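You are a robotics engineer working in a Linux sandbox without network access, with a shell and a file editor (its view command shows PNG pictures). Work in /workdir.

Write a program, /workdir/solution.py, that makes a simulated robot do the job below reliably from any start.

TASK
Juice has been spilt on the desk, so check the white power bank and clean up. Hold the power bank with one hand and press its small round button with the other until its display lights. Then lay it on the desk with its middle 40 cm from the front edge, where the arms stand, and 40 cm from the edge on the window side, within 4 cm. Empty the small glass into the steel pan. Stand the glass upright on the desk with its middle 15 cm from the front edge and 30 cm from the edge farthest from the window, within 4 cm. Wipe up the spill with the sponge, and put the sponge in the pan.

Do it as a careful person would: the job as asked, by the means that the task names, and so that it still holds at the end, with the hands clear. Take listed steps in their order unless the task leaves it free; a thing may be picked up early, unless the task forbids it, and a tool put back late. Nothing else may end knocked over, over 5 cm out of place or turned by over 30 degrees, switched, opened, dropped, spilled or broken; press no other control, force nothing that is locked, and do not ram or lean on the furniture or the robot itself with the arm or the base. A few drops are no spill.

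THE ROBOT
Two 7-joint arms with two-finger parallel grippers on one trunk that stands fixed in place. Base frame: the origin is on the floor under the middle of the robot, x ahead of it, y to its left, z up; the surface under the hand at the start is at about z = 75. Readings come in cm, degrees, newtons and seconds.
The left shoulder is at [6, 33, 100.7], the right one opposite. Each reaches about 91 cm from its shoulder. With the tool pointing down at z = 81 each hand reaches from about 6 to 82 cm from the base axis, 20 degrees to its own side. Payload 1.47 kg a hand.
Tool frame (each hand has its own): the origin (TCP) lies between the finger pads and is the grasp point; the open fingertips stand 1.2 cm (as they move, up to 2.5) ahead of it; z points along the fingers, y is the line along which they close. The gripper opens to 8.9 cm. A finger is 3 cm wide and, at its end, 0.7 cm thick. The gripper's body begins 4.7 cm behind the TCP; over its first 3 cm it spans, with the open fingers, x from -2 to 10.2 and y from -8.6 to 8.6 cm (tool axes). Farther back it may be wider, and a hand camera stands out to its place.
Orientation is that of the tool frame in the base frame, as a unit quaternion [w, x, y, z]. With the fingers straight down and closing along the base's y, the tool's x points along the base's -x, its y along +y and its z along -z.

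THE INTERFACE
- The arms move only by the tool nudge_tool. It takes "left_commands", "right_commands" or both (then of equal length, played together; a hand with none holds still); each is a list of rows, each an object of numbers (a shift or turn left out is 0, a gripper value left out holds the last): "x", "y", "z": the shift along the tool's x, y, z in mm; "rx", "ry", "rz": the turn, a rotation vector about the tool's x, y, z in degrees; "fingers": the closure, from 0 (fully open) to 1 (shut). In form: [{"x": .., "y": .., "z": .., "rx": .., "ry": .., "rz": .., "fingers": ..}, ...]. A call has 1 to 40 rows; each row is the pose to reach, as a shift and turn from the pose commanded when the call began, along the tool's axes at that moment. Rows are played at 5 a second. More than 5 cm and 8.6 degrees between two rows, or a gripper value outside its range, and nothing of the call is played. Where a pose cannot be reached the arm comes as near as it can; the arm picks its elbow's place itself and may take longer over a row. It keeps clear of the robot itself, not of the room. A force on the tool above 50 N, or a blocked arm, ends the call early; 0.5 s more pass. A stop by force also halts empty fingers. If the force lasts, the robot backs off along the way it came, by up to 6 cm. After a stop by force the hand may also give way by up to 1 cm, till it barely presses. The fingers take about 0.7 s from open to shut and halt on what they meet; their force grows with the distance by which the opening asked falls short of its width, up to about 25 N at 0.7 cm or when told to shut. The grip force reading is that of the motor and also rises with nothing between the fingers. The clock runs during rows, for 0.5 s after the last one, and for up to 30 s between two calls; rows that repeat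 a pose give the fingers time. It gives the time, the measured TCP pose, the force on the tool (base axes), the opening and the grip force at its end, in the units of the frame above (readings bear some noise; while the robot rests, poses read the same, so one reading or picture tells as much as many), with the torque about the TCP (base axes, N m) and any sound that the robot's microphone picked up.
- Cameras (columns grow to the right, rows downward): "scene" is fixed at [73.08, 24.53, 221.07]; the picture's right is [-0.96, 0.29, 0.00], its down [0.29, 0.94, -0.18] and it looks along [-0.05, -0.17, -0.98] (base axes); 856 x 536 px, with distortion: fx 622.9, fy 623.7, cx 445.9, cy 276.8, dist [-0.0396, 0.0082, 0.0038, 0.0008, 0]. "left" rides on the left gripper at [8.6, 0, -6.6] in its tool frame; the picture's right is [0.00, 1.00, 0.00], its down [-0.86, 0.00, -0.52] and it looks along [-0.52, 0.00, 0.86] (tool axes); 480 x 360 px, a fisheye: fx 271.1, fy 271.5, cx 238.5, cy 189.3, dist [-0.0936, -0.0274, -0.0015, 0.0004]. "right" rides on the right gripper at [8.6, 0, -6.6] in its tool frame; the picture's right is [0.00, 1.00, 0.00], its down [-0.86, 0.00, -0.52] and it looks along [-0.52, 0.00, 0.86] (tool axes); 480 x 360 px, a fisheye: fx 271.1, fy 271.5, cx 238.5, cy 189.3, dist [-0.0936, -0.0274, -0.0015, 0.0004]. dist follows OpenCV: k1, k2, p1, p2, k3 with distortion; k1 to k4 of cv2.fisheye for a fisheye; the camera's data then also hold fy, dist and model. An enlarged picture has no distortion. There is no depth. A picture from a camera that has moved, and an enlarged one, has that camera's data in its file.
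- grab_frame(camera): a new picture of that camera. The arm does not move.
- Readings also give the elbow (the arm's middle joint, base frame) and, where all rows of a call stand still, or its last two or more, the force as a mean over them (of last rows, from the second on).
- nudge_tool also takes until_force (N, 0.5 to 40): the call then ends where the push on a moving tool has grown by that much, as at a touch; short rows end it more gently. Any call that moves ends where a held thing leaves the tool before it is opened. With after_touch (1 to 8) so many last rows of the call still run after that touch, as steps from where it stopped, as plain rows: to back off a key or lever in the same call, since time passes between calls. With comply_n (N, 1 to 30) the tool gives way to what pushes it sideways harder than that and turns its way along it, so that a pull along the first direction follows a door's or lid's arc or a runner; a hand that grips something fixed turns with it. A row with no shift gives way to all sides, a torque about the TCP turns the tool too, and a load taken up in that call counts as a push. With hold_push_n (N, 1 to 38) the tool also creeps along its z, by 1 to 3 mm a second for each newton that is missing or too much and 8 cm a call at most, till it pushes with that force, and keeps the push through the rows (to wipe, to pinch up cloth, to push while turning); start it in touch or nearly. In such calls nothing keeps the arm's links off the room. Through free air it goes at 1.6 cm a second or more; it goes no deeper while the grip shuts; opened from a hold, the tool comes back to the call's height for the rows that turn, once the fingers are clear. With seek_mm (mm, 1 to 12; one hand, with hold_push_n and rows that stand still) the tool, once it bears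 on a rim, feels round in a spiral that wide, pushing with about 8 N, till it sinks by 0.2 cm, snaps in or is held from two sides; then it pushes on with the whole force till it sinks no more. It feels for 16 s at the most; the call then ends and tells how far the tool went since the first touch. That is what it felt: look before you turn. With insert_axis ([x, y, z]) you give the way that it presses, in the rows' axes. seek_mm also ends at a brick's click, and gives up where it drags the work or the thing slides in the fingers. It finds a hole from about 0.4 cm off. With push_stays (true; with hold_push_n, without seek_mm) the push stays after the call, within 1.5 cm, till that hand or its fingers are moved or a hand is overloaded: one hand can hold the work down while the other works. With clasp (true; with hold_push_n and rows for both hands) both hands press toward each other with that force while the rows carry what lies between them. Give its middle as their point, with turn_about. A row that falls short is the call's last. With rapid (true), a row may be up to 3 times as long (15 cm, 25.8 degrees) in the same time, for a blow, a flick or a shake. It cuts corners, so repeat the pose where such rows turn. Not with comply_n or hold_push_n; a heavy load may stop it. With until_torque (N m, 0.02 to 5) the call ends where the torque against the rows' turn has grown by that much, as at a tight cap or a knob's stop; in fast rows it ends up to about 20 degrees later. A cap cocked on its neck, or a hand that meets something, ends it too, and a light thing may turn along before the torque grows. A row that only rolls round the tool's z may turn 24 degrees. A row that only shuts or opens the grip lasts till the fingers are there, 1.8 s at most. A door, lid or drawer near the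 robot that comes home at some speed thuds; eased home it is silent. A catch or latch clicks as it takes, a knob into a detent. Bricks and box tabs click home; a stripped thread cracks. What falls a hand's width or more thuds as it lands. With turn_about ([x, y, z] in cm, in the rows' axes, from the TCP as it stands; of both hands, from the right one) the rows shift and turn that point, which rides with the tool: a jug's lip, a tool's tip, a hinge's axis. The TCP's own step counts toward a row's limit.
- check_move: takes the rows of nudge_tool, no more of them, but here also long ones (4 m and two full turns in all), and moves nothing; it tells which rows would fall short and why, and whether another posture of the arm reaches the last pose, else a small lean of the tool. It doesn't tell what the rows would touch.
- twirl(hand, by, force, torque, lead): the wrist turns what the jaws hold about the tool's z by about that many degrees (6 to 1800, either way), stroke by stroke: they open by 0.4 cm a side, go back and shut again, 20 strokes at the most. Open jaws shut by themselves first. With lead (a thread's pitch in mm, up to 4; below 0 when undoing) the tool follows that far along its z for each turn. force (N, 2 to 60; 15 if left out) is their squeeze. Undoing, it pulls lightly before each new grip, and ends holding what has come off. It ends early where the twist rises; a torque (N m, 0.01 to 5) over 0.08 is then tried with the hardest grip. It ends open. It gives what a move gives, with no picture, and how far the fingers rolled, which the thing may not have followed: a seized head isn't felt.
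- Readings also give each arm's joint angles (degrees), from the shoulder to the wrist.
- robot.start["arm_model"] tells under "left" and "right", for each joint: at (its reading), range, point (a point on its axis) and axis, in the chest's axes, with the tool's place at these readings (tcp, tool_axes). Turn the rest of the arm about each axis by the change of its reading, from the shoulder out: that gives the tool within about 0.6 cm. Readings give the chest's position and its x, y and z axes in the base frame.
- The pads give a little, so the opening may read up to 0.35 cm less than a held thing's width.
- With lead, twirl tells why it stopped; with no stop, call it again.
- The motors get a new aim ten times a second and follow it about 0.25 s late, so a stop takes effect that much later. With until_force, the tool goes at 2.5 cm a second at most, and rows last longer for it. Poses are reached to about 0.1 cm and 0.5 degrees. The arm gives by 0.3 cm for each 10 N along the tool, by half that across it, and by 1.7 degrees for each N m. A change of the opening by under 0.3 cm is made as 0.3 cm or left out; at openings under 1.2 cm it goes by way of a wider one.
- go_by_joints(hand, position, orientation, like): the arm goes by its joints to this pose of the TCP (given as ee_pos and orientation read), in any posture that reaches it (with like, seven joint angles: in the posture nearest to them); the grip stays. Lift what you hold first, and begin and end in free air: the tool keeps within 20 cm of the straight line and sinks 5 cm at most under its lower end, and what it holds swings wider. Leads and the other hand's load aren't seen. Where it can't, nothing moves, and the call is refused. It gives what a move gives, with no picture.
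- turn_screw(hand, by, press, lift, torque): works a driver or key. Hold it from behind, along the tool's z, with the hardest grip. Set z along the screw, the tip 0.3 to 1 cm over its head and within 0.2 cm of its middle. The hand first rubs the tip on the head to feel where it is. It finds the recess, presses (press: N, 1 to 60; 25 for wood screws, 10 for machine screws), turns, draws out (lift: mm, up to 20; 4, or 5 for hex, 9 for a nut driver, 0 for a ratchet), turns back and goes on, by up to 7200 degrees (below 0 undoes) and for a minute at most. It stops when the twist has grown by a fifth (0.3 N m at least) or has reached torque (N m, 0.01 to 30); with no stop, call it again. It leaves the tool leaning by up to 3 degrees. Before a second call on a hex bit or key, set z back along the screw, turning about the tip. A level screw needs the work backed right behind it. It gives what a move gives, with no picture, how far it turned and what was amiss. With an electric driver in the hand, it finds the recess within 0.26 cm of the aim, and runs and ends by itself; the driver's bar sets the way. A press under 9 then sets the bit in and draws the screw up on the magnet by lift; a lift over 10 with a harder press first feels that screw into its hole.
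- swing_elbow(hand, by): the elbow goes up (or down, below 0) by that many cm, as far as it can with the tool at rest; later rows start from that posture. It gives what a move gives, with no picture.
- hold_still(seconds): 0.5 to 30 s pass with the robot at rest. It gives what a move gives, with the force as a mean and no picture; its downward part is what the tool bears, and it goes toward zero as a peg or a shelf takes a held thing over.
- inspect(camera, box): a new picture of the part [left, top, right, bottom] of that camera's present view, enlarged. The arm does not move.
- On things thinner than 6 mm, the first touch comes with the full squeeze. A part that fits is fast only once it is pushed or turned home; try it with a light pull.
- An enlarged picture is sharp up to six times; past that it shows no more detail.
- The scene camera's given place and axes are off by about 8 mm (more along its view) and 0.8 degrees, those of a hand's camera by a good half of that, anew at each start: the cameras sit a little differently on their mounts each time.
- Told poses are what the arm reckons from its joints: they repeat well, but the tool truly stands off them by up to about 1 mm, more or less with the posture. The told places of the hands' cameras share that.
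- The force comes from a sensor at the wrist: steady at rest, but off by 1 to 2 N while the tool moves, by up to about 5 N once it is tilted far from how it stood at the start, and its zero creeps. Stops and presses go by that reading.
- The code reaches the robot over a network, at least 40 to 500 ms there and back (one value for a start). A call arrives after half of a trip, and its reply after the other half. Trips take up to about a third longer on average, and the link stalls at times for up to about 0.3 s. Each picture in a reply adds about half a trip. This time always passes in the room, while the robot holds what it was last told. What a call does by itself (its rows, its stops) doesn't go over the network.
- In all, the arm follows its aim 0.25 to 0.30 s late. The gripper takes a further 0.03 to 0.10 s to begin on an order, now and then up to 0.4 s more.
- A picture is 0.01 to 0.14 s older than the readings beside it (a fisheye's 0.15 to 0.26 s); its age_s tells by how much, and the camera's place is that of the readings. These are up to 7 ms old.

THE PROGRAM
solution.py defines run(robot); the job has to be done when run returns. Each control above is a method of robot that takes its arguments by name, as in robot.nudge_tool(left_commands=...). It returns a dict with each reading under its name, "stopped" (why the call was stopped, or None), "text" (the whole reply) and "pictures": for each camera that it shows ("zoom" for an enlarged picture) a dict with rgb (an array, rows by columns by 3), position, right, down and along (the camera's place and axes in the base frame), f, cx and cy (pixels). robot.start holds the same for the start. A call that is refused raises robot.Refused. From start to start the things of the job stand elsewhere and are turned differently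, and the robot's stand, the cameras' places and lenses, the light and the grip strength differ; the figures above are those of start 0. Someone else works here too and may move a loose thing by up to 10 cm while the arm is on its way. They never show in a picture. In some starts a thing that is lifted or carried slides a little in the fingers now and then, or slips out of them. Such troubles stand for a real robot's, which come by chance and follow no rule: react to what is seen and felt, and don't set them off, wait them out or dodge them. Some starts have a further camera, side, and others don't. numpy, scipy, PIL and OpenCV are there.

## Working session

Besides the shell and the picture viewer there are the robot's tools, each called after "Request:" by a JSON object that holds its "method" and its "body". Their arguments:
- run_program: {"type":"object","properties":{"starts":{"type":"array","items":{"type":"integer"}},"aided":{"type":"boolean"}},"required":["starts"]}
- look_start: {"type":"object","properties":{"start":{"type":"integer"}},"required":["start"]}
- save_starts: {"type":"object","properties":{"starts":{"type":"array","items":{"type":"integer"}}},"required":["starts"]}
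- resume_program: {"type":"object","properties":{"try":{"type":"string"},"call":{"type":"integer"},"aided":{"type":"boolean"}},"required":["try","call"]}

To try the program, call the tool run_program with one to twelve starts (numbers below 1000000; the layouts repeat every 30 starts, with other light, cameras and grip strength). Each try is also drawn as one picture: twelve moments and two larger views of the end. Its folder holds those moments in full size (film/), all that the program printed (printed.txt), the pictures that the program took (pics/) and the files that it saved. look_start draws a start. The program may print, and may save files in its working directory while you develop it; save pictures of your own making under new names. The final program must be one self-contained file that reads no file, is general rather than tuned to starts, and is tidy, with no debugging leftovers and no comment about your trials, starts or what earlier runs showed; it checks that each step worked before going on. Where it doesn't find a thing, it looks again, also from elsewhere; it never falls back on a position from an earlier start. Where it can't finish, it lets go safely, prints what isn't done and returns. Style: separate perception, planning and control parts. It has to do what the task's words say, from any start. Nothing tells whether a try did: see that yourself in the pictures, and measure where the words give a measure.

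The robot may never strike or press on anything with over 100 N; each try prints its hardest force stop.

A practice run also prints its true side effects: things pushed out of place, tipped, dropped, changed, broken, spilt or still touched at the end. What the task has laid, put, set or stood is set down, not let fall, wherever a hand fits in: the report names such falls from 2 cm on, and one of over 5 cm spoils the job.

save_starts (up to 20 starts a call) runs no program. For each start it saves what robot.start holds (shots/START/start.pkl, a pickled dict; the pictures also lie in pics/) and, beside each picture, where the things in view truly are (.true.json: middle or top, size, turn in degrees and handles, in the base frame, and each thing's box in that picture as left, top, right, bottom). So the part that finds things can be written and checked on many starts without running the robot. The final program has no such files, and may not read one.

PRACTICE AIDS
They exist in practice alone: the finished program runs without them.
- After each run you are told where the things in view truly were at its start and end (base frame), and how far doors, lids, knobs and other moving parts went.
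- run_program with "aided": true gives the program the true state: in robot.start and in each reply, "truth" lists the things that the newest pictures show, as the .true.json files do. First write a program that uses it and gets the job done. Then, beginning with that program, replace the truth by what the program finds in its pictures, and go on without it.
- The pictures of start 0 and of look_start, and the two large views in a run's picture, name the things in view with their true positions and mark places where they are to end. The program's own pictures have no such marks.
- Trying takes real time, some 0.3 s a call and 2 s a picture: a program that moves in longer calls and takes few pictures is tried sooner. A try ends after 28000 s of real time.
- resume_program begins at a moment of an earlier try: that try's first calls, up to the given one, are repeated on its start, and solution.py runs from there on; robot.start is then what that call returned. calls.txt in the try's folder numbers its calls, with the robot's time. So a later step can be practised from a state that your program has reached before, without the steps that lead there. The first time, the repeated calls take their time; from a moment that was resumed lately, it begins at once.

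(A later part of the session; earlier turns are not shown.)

```bash
cd /workdir/dev; cat src/b_eyes.py
```

```text
# ======================================================================================
# Perception: outlines of known size are laid over the pictures where their edges fit
# ======================================================================================

WOOD = 0.35             # the desk top is warmer in colour than this, the room around it is not


class View:
    """One picture with its camera. Its cues are images of log colour, NaN where hidden."""

    def __init__(self, picture, correction=np.zeros(3)):
        self.lens = picture
        self.axes = np.array([picture["right"], picture["down"], picture["along"]])
        self.position = picture["position"] + correction @ self.axes
        smooth = cv2.GaussianBlur(picture["rgb"].astype(np.float32), (0, 0), 0.7)
        red, green, blue = cv2.split(np.log(smooth + 6))
        pale, wide = np.minimum(np.minimum(red, green), blue), np.ones((9, 9), np.uint8)
        foam = 0.45 - np.abs(np.maximum(green, blue) - red - 0.45)      # a dull green or blue
        self.cues = {"pale": pale, "green": green, "yellow": green - blue,
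                     "warm": red - blue, "grey": blue - red,
                     "foam": cv2.morphologyEx(foam.clip(-0.15), cv2.MORPH_OPEN, wide[:5, :5]),
                     "ridge": cv2.morphologyEx(pale, cv2.MORPH_TOPHAT, wide)}

    def project(self, points):
        """Pixel columns and rows of points; far outside the picture if they are not in it."""
        own = np.asarray(points - self.position, np.float32) @ self.axes.T.astype(np.float32)
        x, y, z = np.moveaxis(own, -1, 0)
        aside = np.sqrt(x * x + y * y) + 1e-6
        angle, lens = np.arctan2(aside, z), self.lens
        k1, k2, k3, k4 = map(float, lens["dist"])
        square = angle * angle
        scale = angle * (1 + square * (k1 + square * (k2 + square * (k3 + square * k4)))) / aside
        return (np.where(angle < 1.0, x * scale * lens["f"] + lens["cx"], -1e3).astype(np.float32),
                (y * scale * lens["fy"] + lens["cy"]).astype(np.float32))

    def sample(self, cue, points):
        """The cue at an array of points in space."""
        count = points.size // 3
        columns, rows = (np.resize(part, (count // 512 + 1, 512)) for part in self.project(points))
        values = cv2.remap(self.cues[cue], columns, rows, cv2.INTER_LINEAR, borderValue=np.nan)
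        return values.ravel()[:count].reshape(points.shape[:-1])

    def pixel_size(self, point):
        return np.linalg.norm(point - self.position) / self.lens["f"]

    def doubt(self, point):
        """By about how much a place on the desk may be misjudged from here."""
        ray = point - self.position
        return 0.15 + 0.008 * (ray @ ray) / max(1.0, -ray[2])

    def covered(self, centres, radii):
        """The pixels behind these spheres."""
        mask = np.zeros(self.cues["pale"].shape, np.uint8)
        for centre, radius, column, row in zip(centres, radii, *self.project(centres)):
            if column > -500:
                size = min(radius / self.pixel_size(centre), 500)
                cv2.circle(mask, (round(column), round(row)), round(size), 1, -1)
        return mask > 0

    def without(self, centres, radii):
        """This view, but for what lies behind these spheres."""
        view, mask, hidden = copy(self), self.covered(centres, radii), np.float32("nan")
        view.cues = {name: np.where(mask, hidden, cue) for name, cue in self.cues.items()}
        return view


class Outline:
    """Marks on a thing's edges. Across each the cue falls, outward, by some contrast."""

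    def __init__(self, cue, contrast, marks, period=360.0, grid=1.0, span=(-1.0, 1.0)):
        marks = np.vstack(marks)
        self.cue, self.contrast, self.span = cue, contrast, span
        self.period, self.grid = period, grid
        self.points, self.normals, self.walls = marks[:, :3], marks[:, 3:6], marks[:, 6]

    def contrasts(self, view, poses, reach, every=1):
        """By pose and mark, between points that far to both sides of the edge. Where a
        wall below the edge faces the camera, its foot is the outline."""
        poses = poses.astype(np.float32)
        turns = poses[:, :3, :3].transpose(0, 2, 1)
        points = self.points[::every].astype(np.float32) @ turns + poses[:, None, :3, 3]
        normals = self.normals[::every].astype(np.float32) @ turns
        if self.walls.any():
            facing = (normals * (view.position.astype(np.float32) - points)).sum(-1) > 0
            points[..., 2] -= facing * self.walls[::every]
        inner, outer = (view.sample(self.cue, points + way * reach * normals) for way in self.span)
        return inner - outer

    def scores(self, view, poses, reach, ceiling, every=1):
        parts = np.array_split(poses, len(poses) // 8000 + 1)
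        contrasts = np.vstack([self.contrasts(view, part, reach, every) for part in parts])
        return np.nan_to_num(np.tanh(contrasts / (ceiling * self.contrast))).mean(1)

    def refine(self, view, poses, free):
        """Shifts and turns each pose to where the edges are sharpest. free holds the first
        steps along and about the pose's axes."""
        steps = np.array(list(product(*[(0.0, -size, size) if size else (0.0,) for size in free])))
        finest = 1.3 * view.pixel_size(poses[0, :3, 3])
        for share in (1.0, 1.0, 0.5, 0.5, 0.25, 0.25, 0.12, 0.12, 0.06, 0.06):
            moves = np.tile(np.eye(4), (len(steps), 1, 1))
            moves[:, :3, :3] = Rotation.from_rotvec(share * steps[:, 3:], degrees=True).as_matrix()
            moves[:, :3, 3] = share * steps[:, :3]
            trials = poses[:, None] @ moves
            reach = max(finest, 1.3 * share * max(free[:3]))
            scores = self.scores(view, trials.reshape(-1, 4, 4), reach, 4.0).reshape(len(poses), -1)
            poses = trials[np.arange(len(poses)), scores.argmax(1)]
        return poses[scores.max(1).argmax()]

    def support(self, view, pose):
        """The share of the marks that are in sight, and of those the share that fit."""
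        reach = max(0.33, 2.2 * view.pixel_size(pose[:3, 3]))
        contrasts = self.contrasts(view, pose[None], reach)[0]
        in_sight = np.isfinite(contrasts)
        return in_sight.mean(), (contrasts > self.contrast).sum() / max(1, in_sight.sum())

    def search(self, view, places, yaws):
        """The best fitting pose on the desk, about one of these places and yaws."""
        turns = np.array([level_frame([0.0, 0.0], yaw) for yaw in yaws])
        poses = np.tile(turns, (len(places), 1, 1))
        poses[:, :2, 3] = places.repeat(len(turns), axis=0)
        scores = self.scores(view, poses, 0.9 * self.grid, 1.5, every=3)
        free = (self.grid / 2, self.grid / 2, 0, 0, 0, 4.0 if self.period else 0)
        return self.refine(view, poses[np.argsort(-scores)[:12]], free)


def line_marks(begin, end, count, wall=0.0):
    """Marks (point, normal, height of the wall below); the normals point to the right."""
    along = np.subtract(end, begin) / np.linalg.norm(np.subtract(end, begin))
    shared = np.tile([*np.cross(along, UP), wall], (count, 1))
    return np.hstack([np.linspace(begin, end, count), shared])


def box_marks(middle, length, width, corner, counts, wall=0.0):
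    """Marks on the sides of a level rectangle, clear of its rounded corners."""
    sides, halves = [], [(length / 2, width / 2), (width / 2, length / 2)]
    for turn, (half, out), count in zip((0, 90, 180, 270), halves * 2, counts * 2):
        along, centre = (half - corner) * heading(turn), middle + out * heading(turn - 90)
        sides.append(line_marks(centre - along, centre + along, count, wall))
    return np.vstack(sides)


def ring_marks(radius, height, count):
    outward = np.array([heading(angle) for angle in np.arange(count) * 360 / count])
    return np.hstack([radius * outward + height * UP, outward, np.zeros((count, 1))])


def inward(marks):
    return marks * [1, 1, 1, -1, -1, -1, 1]


OUTLINES = {
    "bank": Outline("pale", 0.25, [
        line_marks([-6.2, -3.28, 2.2], [6.8, -3.28, 2.2], 16, wall=1.9),
        line_marks([7.75, -2.5, 2.2], [7.75, 2.5, 2.2], 10, wall=1.9),
        line_marks([6.8, 3.28, 2.2], [-6.2, 3.28, 2.2], 16, wall=1.9),
        line_marks([-6.72, 2.5, 2.4], [-6.72, -2.5, 2.4], 10),
        inward(box_marks(DISPLAY, 2.65, 1.6, 0.3, (5, 3)))]),
    "sponge": Outline("foam", 0.1, [box_marks([0.0, 0.0, 3.1], 9.5, 6.6, 1.0, (13, 10), 2.9)],
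                      period=180.0),
    "pan": Outline("pale", 0.2, [ring_marks(7.0, PAN_HEIGHT, 61)], period=0.0, grid=0.7),
    "glass": Outline("ridge", 0.08, [ring_marks(2.81, GLASS_HEIGHT, 37),
                                     inward(ring_marks(2.81, GLASS_HEIGHT, 37))],
                     period=0.0, grid=0.3, span=(0.0, 1.6)),
}
HANDLE = Outline("grey", 0.25, [line_marks([8.0, -1.2, 6.2], [20.0, -1.2, 8.8], 13),
                                line_marks([20.0, 1.2, 8.8], [8.0, 1.2, 6.2], 13)])


class Mount:
    """How a hand's camera really sits. It is told by where the open fingers show, whose
    edges stay put from picture to picture while those of the room do not."""

    def __init__(self):
        self.edges, self.correction = [], np.zeros(3)
        pad = box_marks([0.05, -0.83, FULL_GAP / 2], 2.9, 3.85, 0.4, (6, 8))
        back = line_marks([1.5, -1.7, 5.33], [1.5, 0.6, 5.33], 8)
        face = box_marks([0.05, -0.83, FULL_GAP / 2], 1.2, 2.4, 0.2, (2, 3))
        self.rims, self.faces = (np.vstack([marks[:, [0, 2, 1]] * [1, side, 1] for side in (-1, 1)])
                                 for marks in (np.vstack([pad, back]), face))

    def learn(self, picture, tool):
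        view = View(picture)
        logs = cv2.GaussianBlur(np.log(picture["rgb"].astype(np.float32) + 8), (0, 0), 1.5)
        slopes = np.sqrt((np.array(np.gradient(logs, axis=(0, 1))) ** 2).sum((0, 3)))
        self.edges.append(np.tanh(slopes / 0.08))
        view.cues["edge"] = np.mean(self.edges, axis=0)
        best = np.zeros(3)
        for step, count in ((0.12, 12), (0.03, 4)):
            trials = best + step * (np.indices([2 * count + 1] * 3).reshape(3, -1).T - count)
            rims, faces = (np.nanmean(view.sample("edge", transform(tool, points)
                                                  - (trials @ view.axes)[:, None]), axis=1)
                           for points in (self.rims, self.faces))
            best = trials[np.nanargmax(rims - 0.3 * faces)]
        self.correction = best


def find_edge(views, length, poses):
    """Of these poses for an edge of the top (x points outward), the one where the wood ends."""
    edge = Outline("warm", 0.12, [line_marks([0, -length / 2, 0], [0, length / 2, 0], 40)])

    def wood_share(side):
        points = np.vstack([edge.points + side * out * edge.normals for out in (1, 3, 5, 7)])
        points = points[::2] @ poses[:, :3, :3].transpose(0, 2, 1) + poses[:, None, :3, 3]
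        warm = np.hstack([view.sample("warm", points) for view in views])
        return (warm > WOOD).sum(1) / (np.isfinite(warm).sum(1) + 20)

    endings = wood_share(-1) - 3 * wood_share(1)
    rough = poses[endings.argmax()]
    near = poses[np.abs((poses[:, :3, 3] - rough[:3, 3]) @ rough[:3, 0]) < 2.5]
    scores = sum(edge.scores(view, near, reach, 4.0) for view in views for reach in (0.5, 1.2))
    best = near[scores.argmax()]
    contrasts = np.vstack([edge.contrasts(view, best[None], 1.2) for view in views])
    return best if endings.max() > 0.4 and (contrasts > edge.contrast).any(0).mean() > 0.5 else None


def find_desk(views):
    """The desk's front edge, and its side edges where they begin, or None."""
    front = find_edge(views, 80.0, np.array([
        level_frame(-distance * heading(180 + yaw), 180 + yaw)
        for distance, yaw in product(np.arange(12.0, 56.0, 0.25), np.arange(-8.0, 8.1, 0.5))]))
    if front is None:
        return None
    yaw, sides = wrap(azimuth(front[:3, 0]) - 180), []
    for outward in (yaw - 90, yaw + 90):
        sides.append(find_edge(views, 28.0, np.array([
            level_frame(front[:3, 3] + 18 * heading(yaw) + distance * heading(outward), outward)
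            for distance in np.arange(25.0, 95.0, 0.25)])))
    if any(side is None for side in sides):
        return None
    window, far = (side[:3, 3] @ heading(yaw + 90) for side in sides)
    return Desk(front[:3, 3] @ heading(yaw), window, far, yaw)


def without_specks(mask, size):
    return cv2.morphologyEx(mask.astype(np.uint8), cv2.MORPH_OPEN, np.ones((size, size)))


class Clutter:
    """What else is on the desk: all that no view shows as wood. Pale things count as tall."""

    CELL, LOW, TALL = 1.0, 7.0, 32.0

    def __init__(self, views, desk):
        self.cells = lattice([70.0, 0.0], [55.0, 90.0], self.CELL)
        warm, pale = (np.array([view.sample(cue, self.cells) for view in views])
                      for cue in ("warm", "pale"))
        wood, on_desk = warm > WOOD, np.minimum(*desk.inset(self.cells)) > 2.5
        taken = np.isfinite(warm).any(0) & ~wood.any(0) & on_desk
        tall = taken & (pale > np.median(pale[wood]) + 1.1).any(0)
        self.maps = []
        for mask, least in ((taken, 3), (tall, 5)):
            mask = without_specks(mask, least)
            outside, inside = (cv2.distanceTransform(m, cv2.DIST_L2, 5) for m in (1 - mask, mask))
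            self.maps.append(self.CELL * (outside - inside).clip(-99, 99))

    def distances(self, points):
        """From points in space to the low and to the tall clutter."""
        index = np.rint((points[..., :2] - self.cells[0, 0, :2]) / self.CELL).astype(int)
        index = tuple(np.moveaxis(index.clip(0, np.array(self.cells.shape[:2]) - 1), -1, 0))
        return [prism_distance(flat[index], points[..., 2] - DESK_Z - height)
                for flat, height in zip(self.maps, (self.LOW, self.TALL))]


def find_stains(view, desk, middle, half_sizes):
    """(area, width, centre) of the light patches on the wood there, the largest first.
    A sharp rim tells them from the sheen."""
    step = 0.25
    cells = lattice(middle, half_sizes, step)
    light, warm = view.sample("green", cells), view.sample("warm", cells)
    wood = distance_transform_edt((warm > WOOD - 0.05) & (np.minimum(*desk.inset(cells)) > 0.5)) > 3
    if not wood.any():
        return []
    nearest_wood = distance_transform_edt(~wood, return_distances=False, return_indices=True)
    levels = (40 * light[tuple(nearest_wood)]).astype(np.uint8)
    light = cv2.GaussianBlur(levels / 40, (0, 0), 1.0)
    excess = light - cv2.medianBlur(levels, 71) / 40
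    count, labels = cv2.connectedComponents(without_specks(wood & (excess > 0.2), 4))
    stains, rim = [], cv2.getStructuringElement(cv2.MORPH_ELLIPSE, (7, 7))
    for label in range(1, count):
        patch = (labels == label).astype(np.uint8)
        inner, outer = patch > cv2.erode(patch, rim), cv2.dilate(patch, rim) > patch
        if np.median(light[inner]) - np.median(light[outer]) > 0.19:
            width = 2 * step * distance_transform_edt(patch).max()
            stains.append((patch.sum() * step ** 2, width, cells[patch > 0].mean(0)[:2]))
    return sorted(stains, key=lambda stain: -stain[0])


class Eyes:
    """Turns the hands' pictures into what the scene holds, and into checks of the work."""

    def __init__(self, body, scene):
        self.body, self.scene = body, scene
        self.mounts, self.overviews = {hand: Mount() for hand in HANDS}, []

    def view(self, hand, picture):
        """The view of a picture just taken, without what the robot itself hides."""
        if self.body.gap(hand) > FULL_GAP - 0.1 and len(self.mounts[hand].edges) < 8:
            self.mounts[hand].learn(picture, self.body.pose(hand))
        parts = [part for side in HANDS for part in self.body.models[side].spheres(
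            self.body.posture(side), self.body.gap(side)).values()]
        return View(picture, self.mounts[hand].correction).without(
            np.vstack([centres[0] for centres, _ in parts]),
            np.hstack([radii for _, radii in parts]) + 0.25)

    def load_pose(self, hand):
        return self.body.pose(hand) @ np.linalg.inv(self.scene.held[hand].grip)

    def _past(self, view, lying=()):
        """The view without what the loads, and these things on the desk, hide."""
        poses = [(hold.name, self.load_pose(hand), 0.6)
                 for hand, hold in self.scene.held.items() if hold]
        poses += [(name, self.scene.things[name].frame, 1.5) for name in lying if name in SPHERES]
        for name, pose, margin in poses:
            spheres = np.array(SPHERES[name])
            view = view.without(transform(pose, spheres[:, :3]), spheres[:, 3] + margin)
        return view

    # ---- where things are -----------------------------------------------------------

    def _note(self, view, name, pose):
        """Takes a sighting over, unless a surer one agrees with it."""
        known, period = self.scene.things.get(name), OUTLINES[name].period
        found = Thing(pose[:2, 3], known.yaw if known else 0.0, view.doubt(pose[:3, 3]))
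        if period:
            found.yaw += wrap(azimuth(pose[:3, 0]) - found.yaw, period)
        elif name == "pan":
            turned = np.array([level_frame(found.xy, yaw) for yaw in range(0, 360, 2)])
            fits = np.tanh(HANDLE.contrasts(view, turned, 1.1) / (2 * HANDLE.contrast))
            scores = np.nan_to_num(fits - 0.45).mean(1)
            if not known or scores.max() > 0.22:
                found.yaw = azimuth(turned[scores.argmax(), :3, 0])
        if (not known or found.doubt < known.doubt + 0.1 or abs(wrap(found.yaw - known.yaw)) > 12
                or found.distance(known.xy) > 1.5 * (found.doubt + known.doubt)):
            self.scene.things[name] = found

    def _search(self, view, name, middle, half_sizes):
        """Looks for a thing in that area, wherever no other one shows; True if it is there."""
        outline, free = OUTLINES[name], self._past(view, self.scene.lying().keys() - {name})
        places = lattice(middle, half_sizes, outline.grid) + outline.points[0, 2] * UP
        places = places[np.isfinite(free.sample("pale", places))]
        if self.scene.desk:
            places = places[np.minimum(*self.scene.desk.inset(places)) > 0]
        if not len(places):
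            return False
        pose = outline.search(view, places[:, :2], np.arange(0.0, outline.period or 1.0, 9.0))
        in_sight, fit = outline.support(view, pose)
        if in_sight > 0.6 and fit > 0.78:
            self._note(view, name, pose)
        return in_sight > 0.6 and fit > 0.78

    def _track(self, view, name):
        """Looks for a thing where it was, or if that place is empty, round about."""
        outline, known = OUTLINES[name], self.scene.things[name]
        if outline.support(view, known.frame)[0] < 0.25:
            return False
        yaws = known.yaw + np.array([-9.0, 0.0, 9.0] if outline.period else [0.0])
        pose = outline.search(view, lattice(known.xy, 1.5, 0.3).reshape(-1, 3)[:, :2], yaws)
        in_sight, fit = outline.support(view, pose)
        if fit > 0.75 and in_sight > (0.62 if outline.period else 0.45):
            self._note(view, name, pose)
            return True
        if fit > 0.75 and in_sight > 0.35 and known.distance(pose[:2, 3]) < 0.6:
            return True
        return self._search(view, name, known.xy, 13.0)

    def sees(self, view, wanted):
        """Brings the things on the desk up to date; True if the wanted one is in the view."""
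        view = self._past(view)
        seen = [name for name in self.scene.lying() if name in OUTLINES and self._track(view, name)]
        if wanted == "spill":
            return self._find_spill(view, self.scene.things["spill"].xy, 16.0)
        return wanted in seen

    def _search_desk(self, view, name):
        if name == "spill":
            return self._find_spill(view, [60.0, 0.0], [45.0, 75.0])
        return self._search(self._past(view), name, [60.0, 0.0], [45.0, 75.0])

    def _map_clutter(self):
        views = [self._past(view, self.scene.things) for view in self.overviews]
        self.scene.clutter = Clutter(views, self.scene.desk)

    def search(self, view, name):
        """Looks for a thing all over the desk; True if it is found."""
        missed, found = name not in self.scene.things, self._search_desk(view, name)
        if missed and found:
            self._map_clutter()
        return found

    def _find_spill(self, view, middle, half_sizes):
        view, known = self._past(view, self.scene.lying()), self.scene.things.get("spill")
        for area, width, xy in find_stains(view, self.scene.desk, middle, half_sizes):
            hidden = np.isnan(view.sample("pale", lattice(xy, 5.0, 1.0))).mean()
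            if 18 < area < min(150, 3 * width ** 2) and width > 3.8 and hidden < 0.4:
                found = Thing(xy, 0.0, view.doubt(np.append(xy, DESK_Z)) + 6 * hidden)
                if not known or found.doubt < known.doubt:
                    self.scene.things["spill"] = found
                return True
        return False

    def survey(self, views):
        """Finds the desk and all on it; True if nothing is missed."""
        self.scene.desk, self.overviews = find_desk(views), views
        if not self.scene.desk:
            return False
        for name, view in product([*OUTLINES, "spill"], views):
            self._search_desk(view, name)
        self._map_clutter()
        return len(self.scene.things) > len(OUTLINES)

    def refine_hold(self, view, hand):
        """Measures how the bank really lies in that hand; True if it is seen there."""
        outline, pose = OUTLINES["bank"], self.load_pose(hand)
        shifts = product(np.arange(-1.6, 1.7, 0.4), repeat=3)
        poses = np.array([shifted(pose, shift) for shift in shifts])
        poses = poses[np.argsort(-outline.scores(view, poses, 0.4, 1.5))[:3]]
        pose = outline.refine(view, poses, (0.3, 0.3, 0.5, 0.0, 3.0, 2.0))
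        in_sight, fit = outline.support(view, pose)
        if in_sight > 0.4 and fit > 0.7:
            self.scene.held[hand] = Hold("bank", np.linalg.inv(pose) @ self.body.pose(hand))
        return in_sight > 0.4 and fit > 0.7

    # ---- how the work went ----------------------------------------------------------

    def display_is_lit(self, view, hand):
        """Whether figures as pale as the bank's case show within its display."""
        if not self.refine_hold(view, hand):
            return False
        patch = lattice([0.0, 0.0], [0.9, 0.4], 0.05) - DESK_Z * UP
        display, case = (view.sample("pale", transform(self.load_pose(hand), middle + patch))
                         for middle in (DISPLAY, DISPLAY * [1, 0, 1]))
        return (display > np.nanmedian(case) - 0.4).mean() > 0.1

    def _share(self, view, name, height, half_size, cue, level):
        """The share of a level square over a thing's middle where a cue passes that level."""
        square = lattice(self.scene.things[name].xy, half_size, 0.2) + height * UP
        return (view.sample(cue, square) > level).mean()

    def glass_is_empty(self, view):
        return self._share(view, "glass", 1.2, 1.2, "yellow", 1.1) < 0.3

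    def sponge_is_in_pan(self, view):
        return self._share(view, "pan", SPONGE_SIZE[2], 4.0, "foam", 0.15) > 0.45

    def is_clean(self, view):
        """Whether the spill's place is in sight and bare. What is left becomes the spill."""
        spill, view = self.scene.things["spill"], self._past(view, self.scene.lying())
        for area, _, xy in find_stains(view, self.scene.desk, spill.xy, 16.0):
            if area > 1.0 and spill.distance(xy) < 7.0:
                self.scene.things["spill"] = Thing(xy)
                return False
        return np.isfinite(view.sample("pale", lattice(spill.xy, 4.0, 0.5))).mean() > 0.7
```

```bash
cd /workdir/dev; cat src/c_plan.py
```

```text
# ======================================================================================
# Planning: grips and manoeuvres are proposed, rehearsed with the whole arm and ranked
# ======================================================================================

# The options of a manoeuvre have their own key tool poses. They share the fingers' opening
# and what may be touched. A route is a feasible option with its first and last posture;
# that of a carry also has the key poses that lead up to it, after a swing of the elbow or not.
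Option = namedtuple("Option", "cost keys note", defaults=(None,))
Manoeuvre = namedtuple("Manoeuvre", "options gap touches", defaults=(FULL_GAP, ()))
Route = namedtuple("Route", "cost keys note start end swing lead", defaults=((),))

HOVER = 9.0             # above a grasp, where the hand looks once more
LIFT = 4.0              # above the desk, where carrying begins and ends
WALL_GAP = 4.5          # beyond the desk's side edges there may be a wall
STAND_OFF = 8.0         # short of the pan, where the load does not hide it
PRESS_HOVER = 6.0
SPONGE_GAP = 4.2
STOW_GAP = 6.8          # lets the sponge go while the fingers are inside the pan


def make_grip(back, height, camera_side, tilt):
    return frame([-back, 0.0, height], hand_axes(camera_side, tilt))


def pressing_grips():
    """(cost, grip) across the bank, the hand leaning away from the button."""
    return [(0.0, make_grip(2.0, 2.75, 0.0, 54.0)), (0.3, make_grip(2.0, 2.7, 180.0, -28.0)),
            (0.6, make_grip(2.5, 2.75, 0.0, 46.0)), (1.0, make_grip(2.5, 2.65, 180.0, -20.0))]


def pouring_grips():
    """(cost, grip) round the glass, from behind and above so that the mouth stays free."""
    return [((58 - tilt) / 8, make_grip(0.4, 4.95, 0.0, tilt)) for tilt in (58.0, 50.0, 42.0)]


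def plain_grips(name):
    """(cost, grip) just to move a thing. Slanted grips reach farther."""
    if name == "glass":
        return pouring_grips() + [(3.0, make_grip(0.0, 5.2, 0.0, 20.0))]
    if name == "bank":
        return [(abs(tilt) / 40, make_grip(0.0, 2.7 if tilt else 2.4, side, tilt))
                for side in (0.0, 180.0) for tilt in (0.0, -20.0, 20.0, 35.0, 50.0)]
    return [(tilt / 30, level_frame([0.0, 0.0], side, -DESK_Z) @ make_grip(back, 3.3, 0.0, tilt))
            for side in (0.0, 180.0)
            for tilt, back in ((0.0, 0.0), (18.0, 0.4), (35.0, 1.0), (50.0, 1.6))]


def sphere_gap(part, obstacle):
    """The least distance between two sets of spheres, for each posture."""
    (centres, radii), (others, other_radii) = part, obstacle
    squares = ((centres ** 2).sum(-1)[:, :, None] + (others ** 2).sum(-1)[:, None]
               - 2 * centres @ others.transpose(0, 2, 1))
    return (np.sqrt(np.maximum(squares, 0)) - radii[:, None] - other_radii).min((1, 2))


def first(routes, what):
    for route in routes:
        return route
    raise Setback(f"found no way to {what}")


class Planner:
    """Finds routes for one arm while the other one stands still."""

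    BATCH = 24
    # The room that each part needs, and that it would like to have.
    ROOM = {"upper arm": (2.0, 6.0), "forearm": (1.5, 5.0), "wrist": (1.0, 4.5),
            "hand": (0.45, 3.0), "fingers": (0.3, 2.0), "load": (0.4, 2.5)}

    def __init__(self, body, scene):
        self.body, self.scene = body, scene

    # ---- clearance ------------------------------------------------------------------

    def _from_things(self, points, touches):
        """Distance to the things on the desk. If the pan's floor may be touched, only its
        wall and handle count."""
        distance = np.full(points.shape[:-1], np.inf)
        for name, thing in self.scene.lying().items():
            if name in touches:
                continue
            own = (points - thing.frame[:3, 3]) @ thing.frame[:3, :3]
            for x, length, width, radius, height in PRISMS[name]:
                along, across = np.abs(own[..., 0] - x) - length, np.abs(own[..., 1]) - width
                flat = prism_distance(along, across) - radius
                if name == "pan" and x == 0 and "pan floor" in touches:
                    flat, height = np.abs(flat + 0.3), height - 0.6
                distance = np.minimum(distance, prism_distance(flat, own[..., 2] - height))
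        return distance

    def _room(self, hand, postures, gap, touches, hold, beside):
        """For each part and posture: the room to firm things, and to low clutter."""
        scene, models = self.scene, self.body.models
        parts = models[hand].spheres(postures, gap, hold)
        its_hold = scene.held[other(hand)]
        partner = models[other(hand)].spheres(
            self.body.posture(other(hand)) if beside is None else beside,
            self.body.gap(other(hand)), None if its_hold and its_hold.name in touches else its_hold)
        partner = (np.concatenate([centres for centres, _ in partner.values()], 1),
                   np.concatenate([radii for _, radii in partner.values()]))
        firm, soft = {}, {}
        for name, (centres, radii) in parts.items():
            spared = ("spill",) if name != "load" else ("pan",) * ("pan floor" in touches)
            distance = self._from_things(centres, touches + spared)
            if name not in ("fingers", "load"):
                distance = np.minimum(distance, centres[..., 2] - DESK_Z + 0.5)
            if scene.desk:
                distance = np.minimum(distance, scene.desk.inset(centres)[1] + WALL_GAP)
            low = np.full_like(distance, np.inf)
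            if scene.clutter:
                low, tall = scene.clutter.distances(centres)
                distance = np.minimum(distance, tall)
            if name != "upper arm":
                for model in models.values():
                    off = centres - model.shoulder
                    column = prism_distance(np.hypot(off[..., 0], off[..., 1]) - 7.0, off[..., 2])
                    distance = np.minimum(distance, column)
            firm[name] = np.minimum((distance - radii).min(1), sphere_gap(parts[name], partner))
            if name in ("hand", "fingers", "load"):
                for link in ("upper arm", "forearm"):
                    firm[name] = np.minimum(firm[name], sphere_gap(parts[name], parts[link]) + 1)
            soft[name] = (low - radii).min(1)
        return firm, soft

    def _risk(self, hand, tracks, gap, touches=(), hold=None, beside=None, underway=True):
        """A cost for each run of postures; it is infinite where something is hit. An arm
        that is under way may leave a tight place."""
        count, length = tracks.shape[:2]
        firm, soft = self._room(hand, tracks.reshape(-1, 7), gap, touches, hold, beside)
        risk = np.zeros(count)
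        for name, room in firm.items():
            (needed, wanted), room = self.ROOM[name], room.reshape(count, length)
            needed = np.minimum(needed, room[:, 0] - 0.05 if underway else np.inf)
            blocked = (room.min(1) < needed) | (room[:, -1] < 0)
            risk += np.where(blocked, np.inf, 6 * np.maximum(0, 1 - room.min(1) / wanted) ** 2)
            risk += 0.6 * np.maximum(0, 1.5 - soft[name].reshape(count, length).min(1))
        limits = self.body.models[hand].limits
        spare = np.degrees(np.minimum(tracks - limits[:, 0], limits[:, 1] - tracks).min(2))
        cramped = spare.min(1) < np.minimum(7.0, spare[:, 0] - 0.5 if underway else np.inf)
        return risk + np.where(cramped, np.inf, 3 * np.maximum(0, 1 - spare.min(1) / 30) ** 2)

    # ---- rehearsal ------------------------------------------------------------------

    def _rehearse(self, hand, manoeuvre, given, hold, beside):
        """The best feasible route for each option and bend of the wrist."""
        model, options = self.body.models[hand], manoeuvre.options
        paths = [densify(option.keys, 3.5, 10.0) for option in options]
        length = max(map(len, paths))
        paths = np.array([path + path[-1:] * (length - len(path)) for path in paths])
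        if given is None:
            starts = model.postures_for(paths[:, 0])
            costs = 0.25 * np.abs(starts - self.body.posture(hand)).max(-1)
        else:
            starts = np.tile(given, (len(options), 1, 1, 1))
            costs = np.tile(0.7 * np.arange(len(given)), (len(options), 1, 1))
        owner, bend, variant = np.indices(costs.shape).reshape(3, -1)
        alive, tracks = np.arange(len(owner)), np.zeros((len(owner), length, 7))
        postures = starts.reshape(-1, 7)
        for index in range(length):
            postures, miss = model.solve(paths[owner[alive], index], postures, 3)
            tracks[alive, index] = postures
            alive, postures = alive[miss < 0.25], postures[miss < 0.25]
            if not len(alive):
                return []
        tracks = tracks[alive]
        haste = np.abs(np.diff(tracks, axis=1, prepend=tracks[:, :1])).max((1, 2))
        elbows = sum(model.elbow_out(model.forward(tracks[:, end])[1])[0] ** 2 for end in (0, -1))
        costs = (costs.ravel()[alive] + 8 * np.maximum(0, haste - 0.25) + elbows / 500
                 + self._risk(hand, tracks, manoeuvre.gap, manoeuvre.touches, hold, beside,
                              underway=given is not None))
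        routes = {}
        for rank in np.argsort(costs)[:np.isfinite(costs).sum()]:
            index = alive[rank]
            option, swing = options[owner[index]], given is not None and variant[index] > 0
            routes.setdefault((owner[index], bend[index]), Route(
                option.cost + costs[rank], option.keys, option.note, *tracks[rank, [0, -1]], swing))
        return list(routes.values())

    def routes(self, hand, manoeuvre, hold=None, given=None, beside=None):
        """Feasible routes, about the best first. They begin in any posture, or in one of the
        given ones; the other arm stands as it does, or in the posture beside."""
        shoulder = self.body.models[hand].shoulder
        options = sorted((option for option in manoeuvre.options if all(
            np.linalg.norm(key[:3, 3] - 22 * key[:3, 2] - shoulder) < 76
            for key in option.keys)), key=lambda option: option.cost)
        found = []
        while options:
            batch, options = manoeuvre._replace(options=options[:self.BATCH]), options[self.BATCH:]
            found += self._rehearse(hand, batch, given, hold, beside)
            found.sort(key=lambda route: route.cost)
            while found and (not options or found[0].cost < options[0].cost + 2.0):
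                yield found.pop(0)

    def carries(self, hand, manoeuvre, after=None, may_swing=True):
        """Routes that carry the load into the manoeuvre, from where it is now or from where
        it is lifted to after a grasp."""
        here, posture, hold = self.body.pose(hand), self.body.posture(hand), self.scene.held[hand]
        if after:
            here, hold = shifted(after.keys[-1], LIFT * UP), after.note[0]
            posture = self.body.models[hand].solve(here[None], after.end[None], 4)[0][0]
            manoeuvre = manoeuvre._replace(touches=manoeuvre.touches + (hold.name,))
        given = [posture] + [self.body.models[hand].elbow_raised(posture)] * may_swing
        workable = self.routes(hand, manoeuvre, hold)
        for _ in range(6):
            options = [Option(route.cost + cost, lead + route.keys, (len(lead), route.note))
                       for route in islice(workable, 12)
                       for cost, lead in self._leads(here, route.keys[0])]
            for route in self.routes(hand, manoeuvre._replace(options=options), hold, given):
                count, note = route.note
                lead, keys = route.keys[:count + 1], route.keys[count:]
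                yield route._replace(lead=lead, keys=keys, note=note)

    def is_feasible(self, hand, manoeuvre, keys):
        """Whether the load can go on through these poses from how the arm really stands."""
        onward = manoeuvre._replace(options=[Option(0.0, [self.body.pose(hand)] + keys)])
        return any(self.routes(hand, onward, self.scene.held[hand], [self.body.posture(hand)]))

    @staticmethod
    def _leads(here, entry):
        """(cost, key poses) up, across and down, at some heights and either way round."""
        half_turns = (0.0, 180.0) if np.linalg.norm(turn_between(here, entry)) > 90 else (0.0,)
        low, high = sorted([here[2, 3], entry[2, 3]])
        heights = {max(high, low + rise) for rise in (0, 4.5, 9)}
        for height, half_turn in product(heights, half_turns):
            ends = [shifted(pose, (height - pose[2, 3]) * UP) for pose in (here, entry)]
            middle = blend(*ends, [0.5])[0]
            middle[:3, :3] = level_frame([0, 0], half_turn)[:3, :3] @ middle[:3, :3]
            yield (height - high) / 12 + half_turn / 180, [here, ends[0], middle, ends[1]]

    def pick(self, hand, name, grips, onward):
        """The best grasp after which the manoeuvre onward(hand, grip) can be done, or None."""
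        best, grasp = None, self.grasp(name, self.scene.things[name], grips)
        for route in islice(self.routes(hand, grasp), 10):
            if best and route.cost + 1.5 > best.cost:
                break
            sequel = next(self.carries(hand, onward(hand, route.note[0].grip), after=route), None)
            if sequel and (not best or route.cost + sequel.cost < best.cost):
                best = route._replace(cost=route.cost + sequel.cost)
        return best

    def _leg_costs(self, hand, begins, ends):
        """The costs of going joint by joint from each of some postures to its end."""
        tracks = np.linspace(*np.broadcast_arrays(begins, ends), 18, axis=1)
        heights = self.body.models[hand].forward(tracks.reshape(-1, 7))[0][:, 2, 3].reshape(-1, 18)
        sag = np.minimum(heights[:, [0, -1]].min(1), DESK_Z + 16) - heights.min(1)
        return (self._risk(hand, tracks, self.body.gap(hand)) + 0.5 * np.maximum(sag, 0)
                + 0.4 + 0.1 * np.abs(tracks[:, -1] - tracks[:, 0]).max(1))

    def way(self, hand, goal):
        """Postures by which the empty hand gets to the goal posture, the cheapest chain
        over a few plain stops or else over many scattered ones."""
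        model, ends = self.body.models[hand], np.array([self.body.posture(hand), goal])
        tools = model.forward(ends)[0]
        tools[:, 2, 3] = np.maximum(tools[:, 2, 3], DESK_Z + 27)
        folded = np.radians([0.0, -35.0, 0.0, 120.0, 0.0, 90.0, 0.0])
        stops = np.vstack([ends, model.solve(tools, ends, 12)[0], folded])
        scatter = np.random.default_rng(0)
        for count in (0, 14, 20):
            mixes = scatter.dirichlet([0.5] * 5, (count, 7))
            extra = (mixes * stops[:5].T).sum(2) + scatter.normal(0.0, 0.2, (count, 7))
            extra = extra.clip(model.limits[:, 0] + 0.3, model.limits[:, 1] - 0.3)
            stops = np.vstack([stops, extra])
            legs = np.array([self._leg_costs(hand, stop, stops) for stop in stops])
            before = dijkstra(legs, indices=0, return_predecessors=True)[1]
            if before[1] >= 0:
                chain = [1]
                while before[chain[0]]:
                    chain.insert(0, before[chain[0]])
                return stops[chain]
        raise Setback(f"the {hand} arm has no free way")

    # ---- manoeuvres -----------------------------------------------------------------

    def _bearing(self, hand, xy):
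        return azimuth(xy[:2] - self.body.models[hand].shoulder[:2])

    def rest(self, hand):
        below = self.body.models[hand].shoulder * [1, 1, 0] + (DESK_Z + 33) * UP
        return Manoeuvre([
            Option(abs(turn) / 20, [frame(below + 27 * heading(turn), hand_axes(turn))])
            for turn in (0.0, -15.0, 15.0, -30.0, 30.0)])

    def view(self, hand, xy, distance, above_middle=8.0):
        """The camera sees that place so many degrees above the middle of its picture."""
        options = []
        for turn, slant in product((0.0, -25.0, 25.0, -55.0, 55.0), (0.0, 12.0, 24.0, 36.0, 48.0)):
            side = self._bearing(hand, xy) + turn
            axes = hand_axes(side, CAMERA_SLANT - above_middle + slant)
            camera = (np.append(xy, DESK_Z) + distance * np.cos(np.radians(slant)) * UP
                      - distance * np.sin(np.radians(slant)) * heading(side))
            pose = frame(camera - axes @ CAMERA_AT, axes)
            options.append(Option(abs(turn) / 50 + slant / 10, [pose]))
        return Manoeuvre(options)

    @staticmethod
    def grasp(name, thing, grips):
        """Straight down round a thing. The note is the hold and how it is turned on it."""
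        options = []
        for (cost, grip), turn in product(grips, range(0, 360, 15) if name == "glass" else [0]):
            pose = level_frame(thing.xy, thing.yaw + turn) @ grip
            keys = [shifted(pose, HOVER * UP), pose]
            options.append(Option(cost, keys, (Hold(name, grip), turn)))
        return Manoeuvre(options, touches=(name,))

    @staticmethod
    def _lay(grip, spots):
        """Straight down onto the desk, at one of the spots (cost, xy, yaw); it is the note."""
        return Manoeuvre([
            Option(cost, [level_frame(xy, yaw, up) @ grip for up in (LIFT, 0)], Thing(xy, yaw))
            for cost, xy, yaw in spots])

    def lay_at_goal(self, name, grip):
        misses = [np.zeros(2)] + [2.0 * heading(angle)[:2] for angle in range(0, 360, 60)]
        return self._lay(grip, [(2.5 * np.linalg.norm(miss), self.scene.desk.goal(name) + miss, yaw)
                                for miss, yaw in product(misses, range(0, 360, 15))])

    def lay_aside(self, hand, grip, near):
        """Within easy reach, and else as near to that place as may be."""
        shoulder, spots = self.body.models[hand].shoulder, []
        for reach, angle in product((42.0, 50.0, 58.0), range(-48, 49, 12)):
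            xy = (shoulder + reach * heading(angle))[:2]
            if min(self.scene.desk.inset(xy)) > 10:
                spots += [(np.linalg.norm(xy - near[:2]) / 12, xy, angle + turn)
                          for turn in range(0, 360, 45)]
        return self._lay(grip, spots)

    def present(self, hand, grip):
        """The bank is held above dry desk with its button toward the other hand."""
        toward = np.sign(self.body.models[other(hand)].shoulder[1])
        spill, options = self.scene.things.get("spill"), []
        for x, y, turn, height in product((40.0, 46.0, 52.0, 58.0), (-2.0, -10.0, -18.0, -26.0),
                                          (50.0, 70.0, 90.0, 115.0), (LIFT, LIFT + 8)):
            cost = abs(x - 48) / 12 + abs(y + 10) / 12 + abs(turn - 80) / 40 + (height - LIFT) / 3
            bank = level_frame([x, toward * y], toward * turn, height)
            if spill:
                cost += min(2.0, max(0.0, 13.0 - spill.distance(bank[:, 3])) / 3)
            options.append(Option(cost, [bank @ grip]))
        return Manoeuvre(options, BANK_SIZE[1])

    @staticmethod
    def press_pose(bank, turn, lean):
        """The shut fingers' lowest edge on the button, the hand leaning off the bank's end."""
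        axes = bank[:3, :3] @ hand_axes(turn, -lean)
        return frame(transform(bank, BUTTON) - axes @ [1.2, 0.0, fingertip(0.0)], axes)

    def press(self, bank):
        options = []
        for turn, lean in product((0.0, -20.0, 20.0, -45.0, 45.0), (12.0, 20.0)):
            pose = self.press_pose(bank, turn, lean)
            options.append(Option(abs(turn) / 40 + (lean - 12) / 10,
                                  [shifted(pose, PRESS_HOVER * UP), pose], (turn, lean)))
        return Manoeuvre(options, 0.0, ("bank",))

    @staticmethod
    def _pour_keys(grip, pan, side, roll, short, height):
        """The glass comes from where the pan shows beyond it, and rolls over its lip, which
        stays above the pan and sinks meanwhile."""
        tilt, in_hand = np.degrees(np.arctan2(grip[2, 0], -grip[2, 2])), np.linalg.inv(grip)
        last_tilt = 108.0 - 0.58 * tilt
        keys = []
        for share in np.linspace(0.0, 1.0, 9):
            axes, probe = (hand_axes(side, tilt + (last_tilt - tilt) * part, roll * part)
                           for part in (share, max(share, 0.1)))
            mouth = probe @ in_hand[:3, 2]
            outward = heading(azimuth(mouth))
            downhill = outward * mouth[2] - UP * (outward @ mouth)
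            lip = transform(in_hand, GLASS_HEIGHT * UP) + GLASS_RADIUS * probe.T @ downhill
            above = PAN_HEIGHT + height + 5.0 * (1 - share) ** 1.5
            aim = np.append(pan.xy, DESK_Z + above) - 1.5 * outward - short * heading(side)
            keys.append(frame(aim - axes @ lip, axes))
        return [shifted(keys[0], -STAND_OFF * heading(side))] + keys

    def pour(self, hand, grip):
        pan, options = self.scene.things["pan"], []
        for turn, roll, short, height in product(range(-90, 91, 15), (-128.0, 128.0), (0.0, 1.8),
                                                 (5.0, 7.0)):
            side = self._bearing(hand, pan.xy) + turn
            options.append(Option(abs(turn) / 60 + 1.2 * short + 0.5 * (height - 5),
                                  self._pour_keys(grip, pan, side, roll, short, height)))
        return Manoeuvre(options, 2 * GLASS_RADIUS)

    def wipe(self, _hand, grip):
        """To and fro across the spill, the sponge's broad side ahead, in three lanes."""
        spill, options = self.scene.things["spill"], []
        for yaw, (back, forth) in product(range(0, 360, 20), ((7, 7), (7, 3), (3, 7), (4, 4))):
            strokes = [(0.0, 0.0), (0.0, forth), (-1.5, -back), (-1.5, forth), (1.5, -back),
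                       (1.5, forth), (0.0, -back), (0.0, 0.0)]
            keys = [level_frame(transform(level_frame(spill.xy, yaw), [x, y, 0.0]), yaw) @ grip
                    for x, y in strokes]
            options.append(Option((14 - back - forth) / 3, [shifted(keys[0], LIFT * UP)] + keys))
        return Manoeuvre(options, SPONGE_GAP, ("spill",))

    def stow(self, hand, grip):
        """The sponge comes from where the pan shows beyond it, and goes down into the pan
        as far as the hand fits in."""
        pan, options = self.scene.things["pan"], []
        own_side, middle = azimuth(grip[:3, 1]) + 90, SPONGE_SIZE[2] / 2 * UP
        for turn, pitch, short, left in product(range(-88, 89, 22), (0.0, -12.0, 10.0, 20.0),
                                                (0.0, 0.7), (0.8, 1.6, 2.8, 4.0)):
            side = self._bearing(hand, pan.xy) + turn
            axes = hand_axes(side, pitch) @ hand_axes(own_side).T
            centre = np.append(pan.xy, DESK_Z + PAN_FLOOR + left) + middle - short * heading(side)
            inside = frame(centre - axes @ middle, axes) @ grip
            above = shifted(inside, (PAN_HEIGHT + 3.0 - left) * UP)
            keys = [shifted(above, 3.0 * UP - STAND_OFF * heading(side)), above, inside]
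            cost = abs(turn) / 90 + abs(pitch) / 12 + short + 0.5 * left ** 2
            options.append(Option(cost, keys, left))
        return Manoeuvre(options, STOW_GAP, ("spill", "pan floor"))

    def stowing_grips(self, hand):
        """The sponge's grips with which it can be put into the pan, with the cost of that."""
        grips = plain_grips("sponge")
        half, rated = len(grips) // 2, []
        for (cost, grip), (_, reversed_grip) in zip(grips[:half], grips[half:]):
            manoeuvre = self.stow(hand, grip)
            manoeuvre = manoeuvre._replace(touches=manoeuvre.touches + ("sponge",))
            for route in islice(self.routes(hand, manoeuvre, Hold("sponge", grip)), 1):
                rated += [(cost + route.cost, grip), (cost + route.cost, reversed_grip)]
        return rated
```

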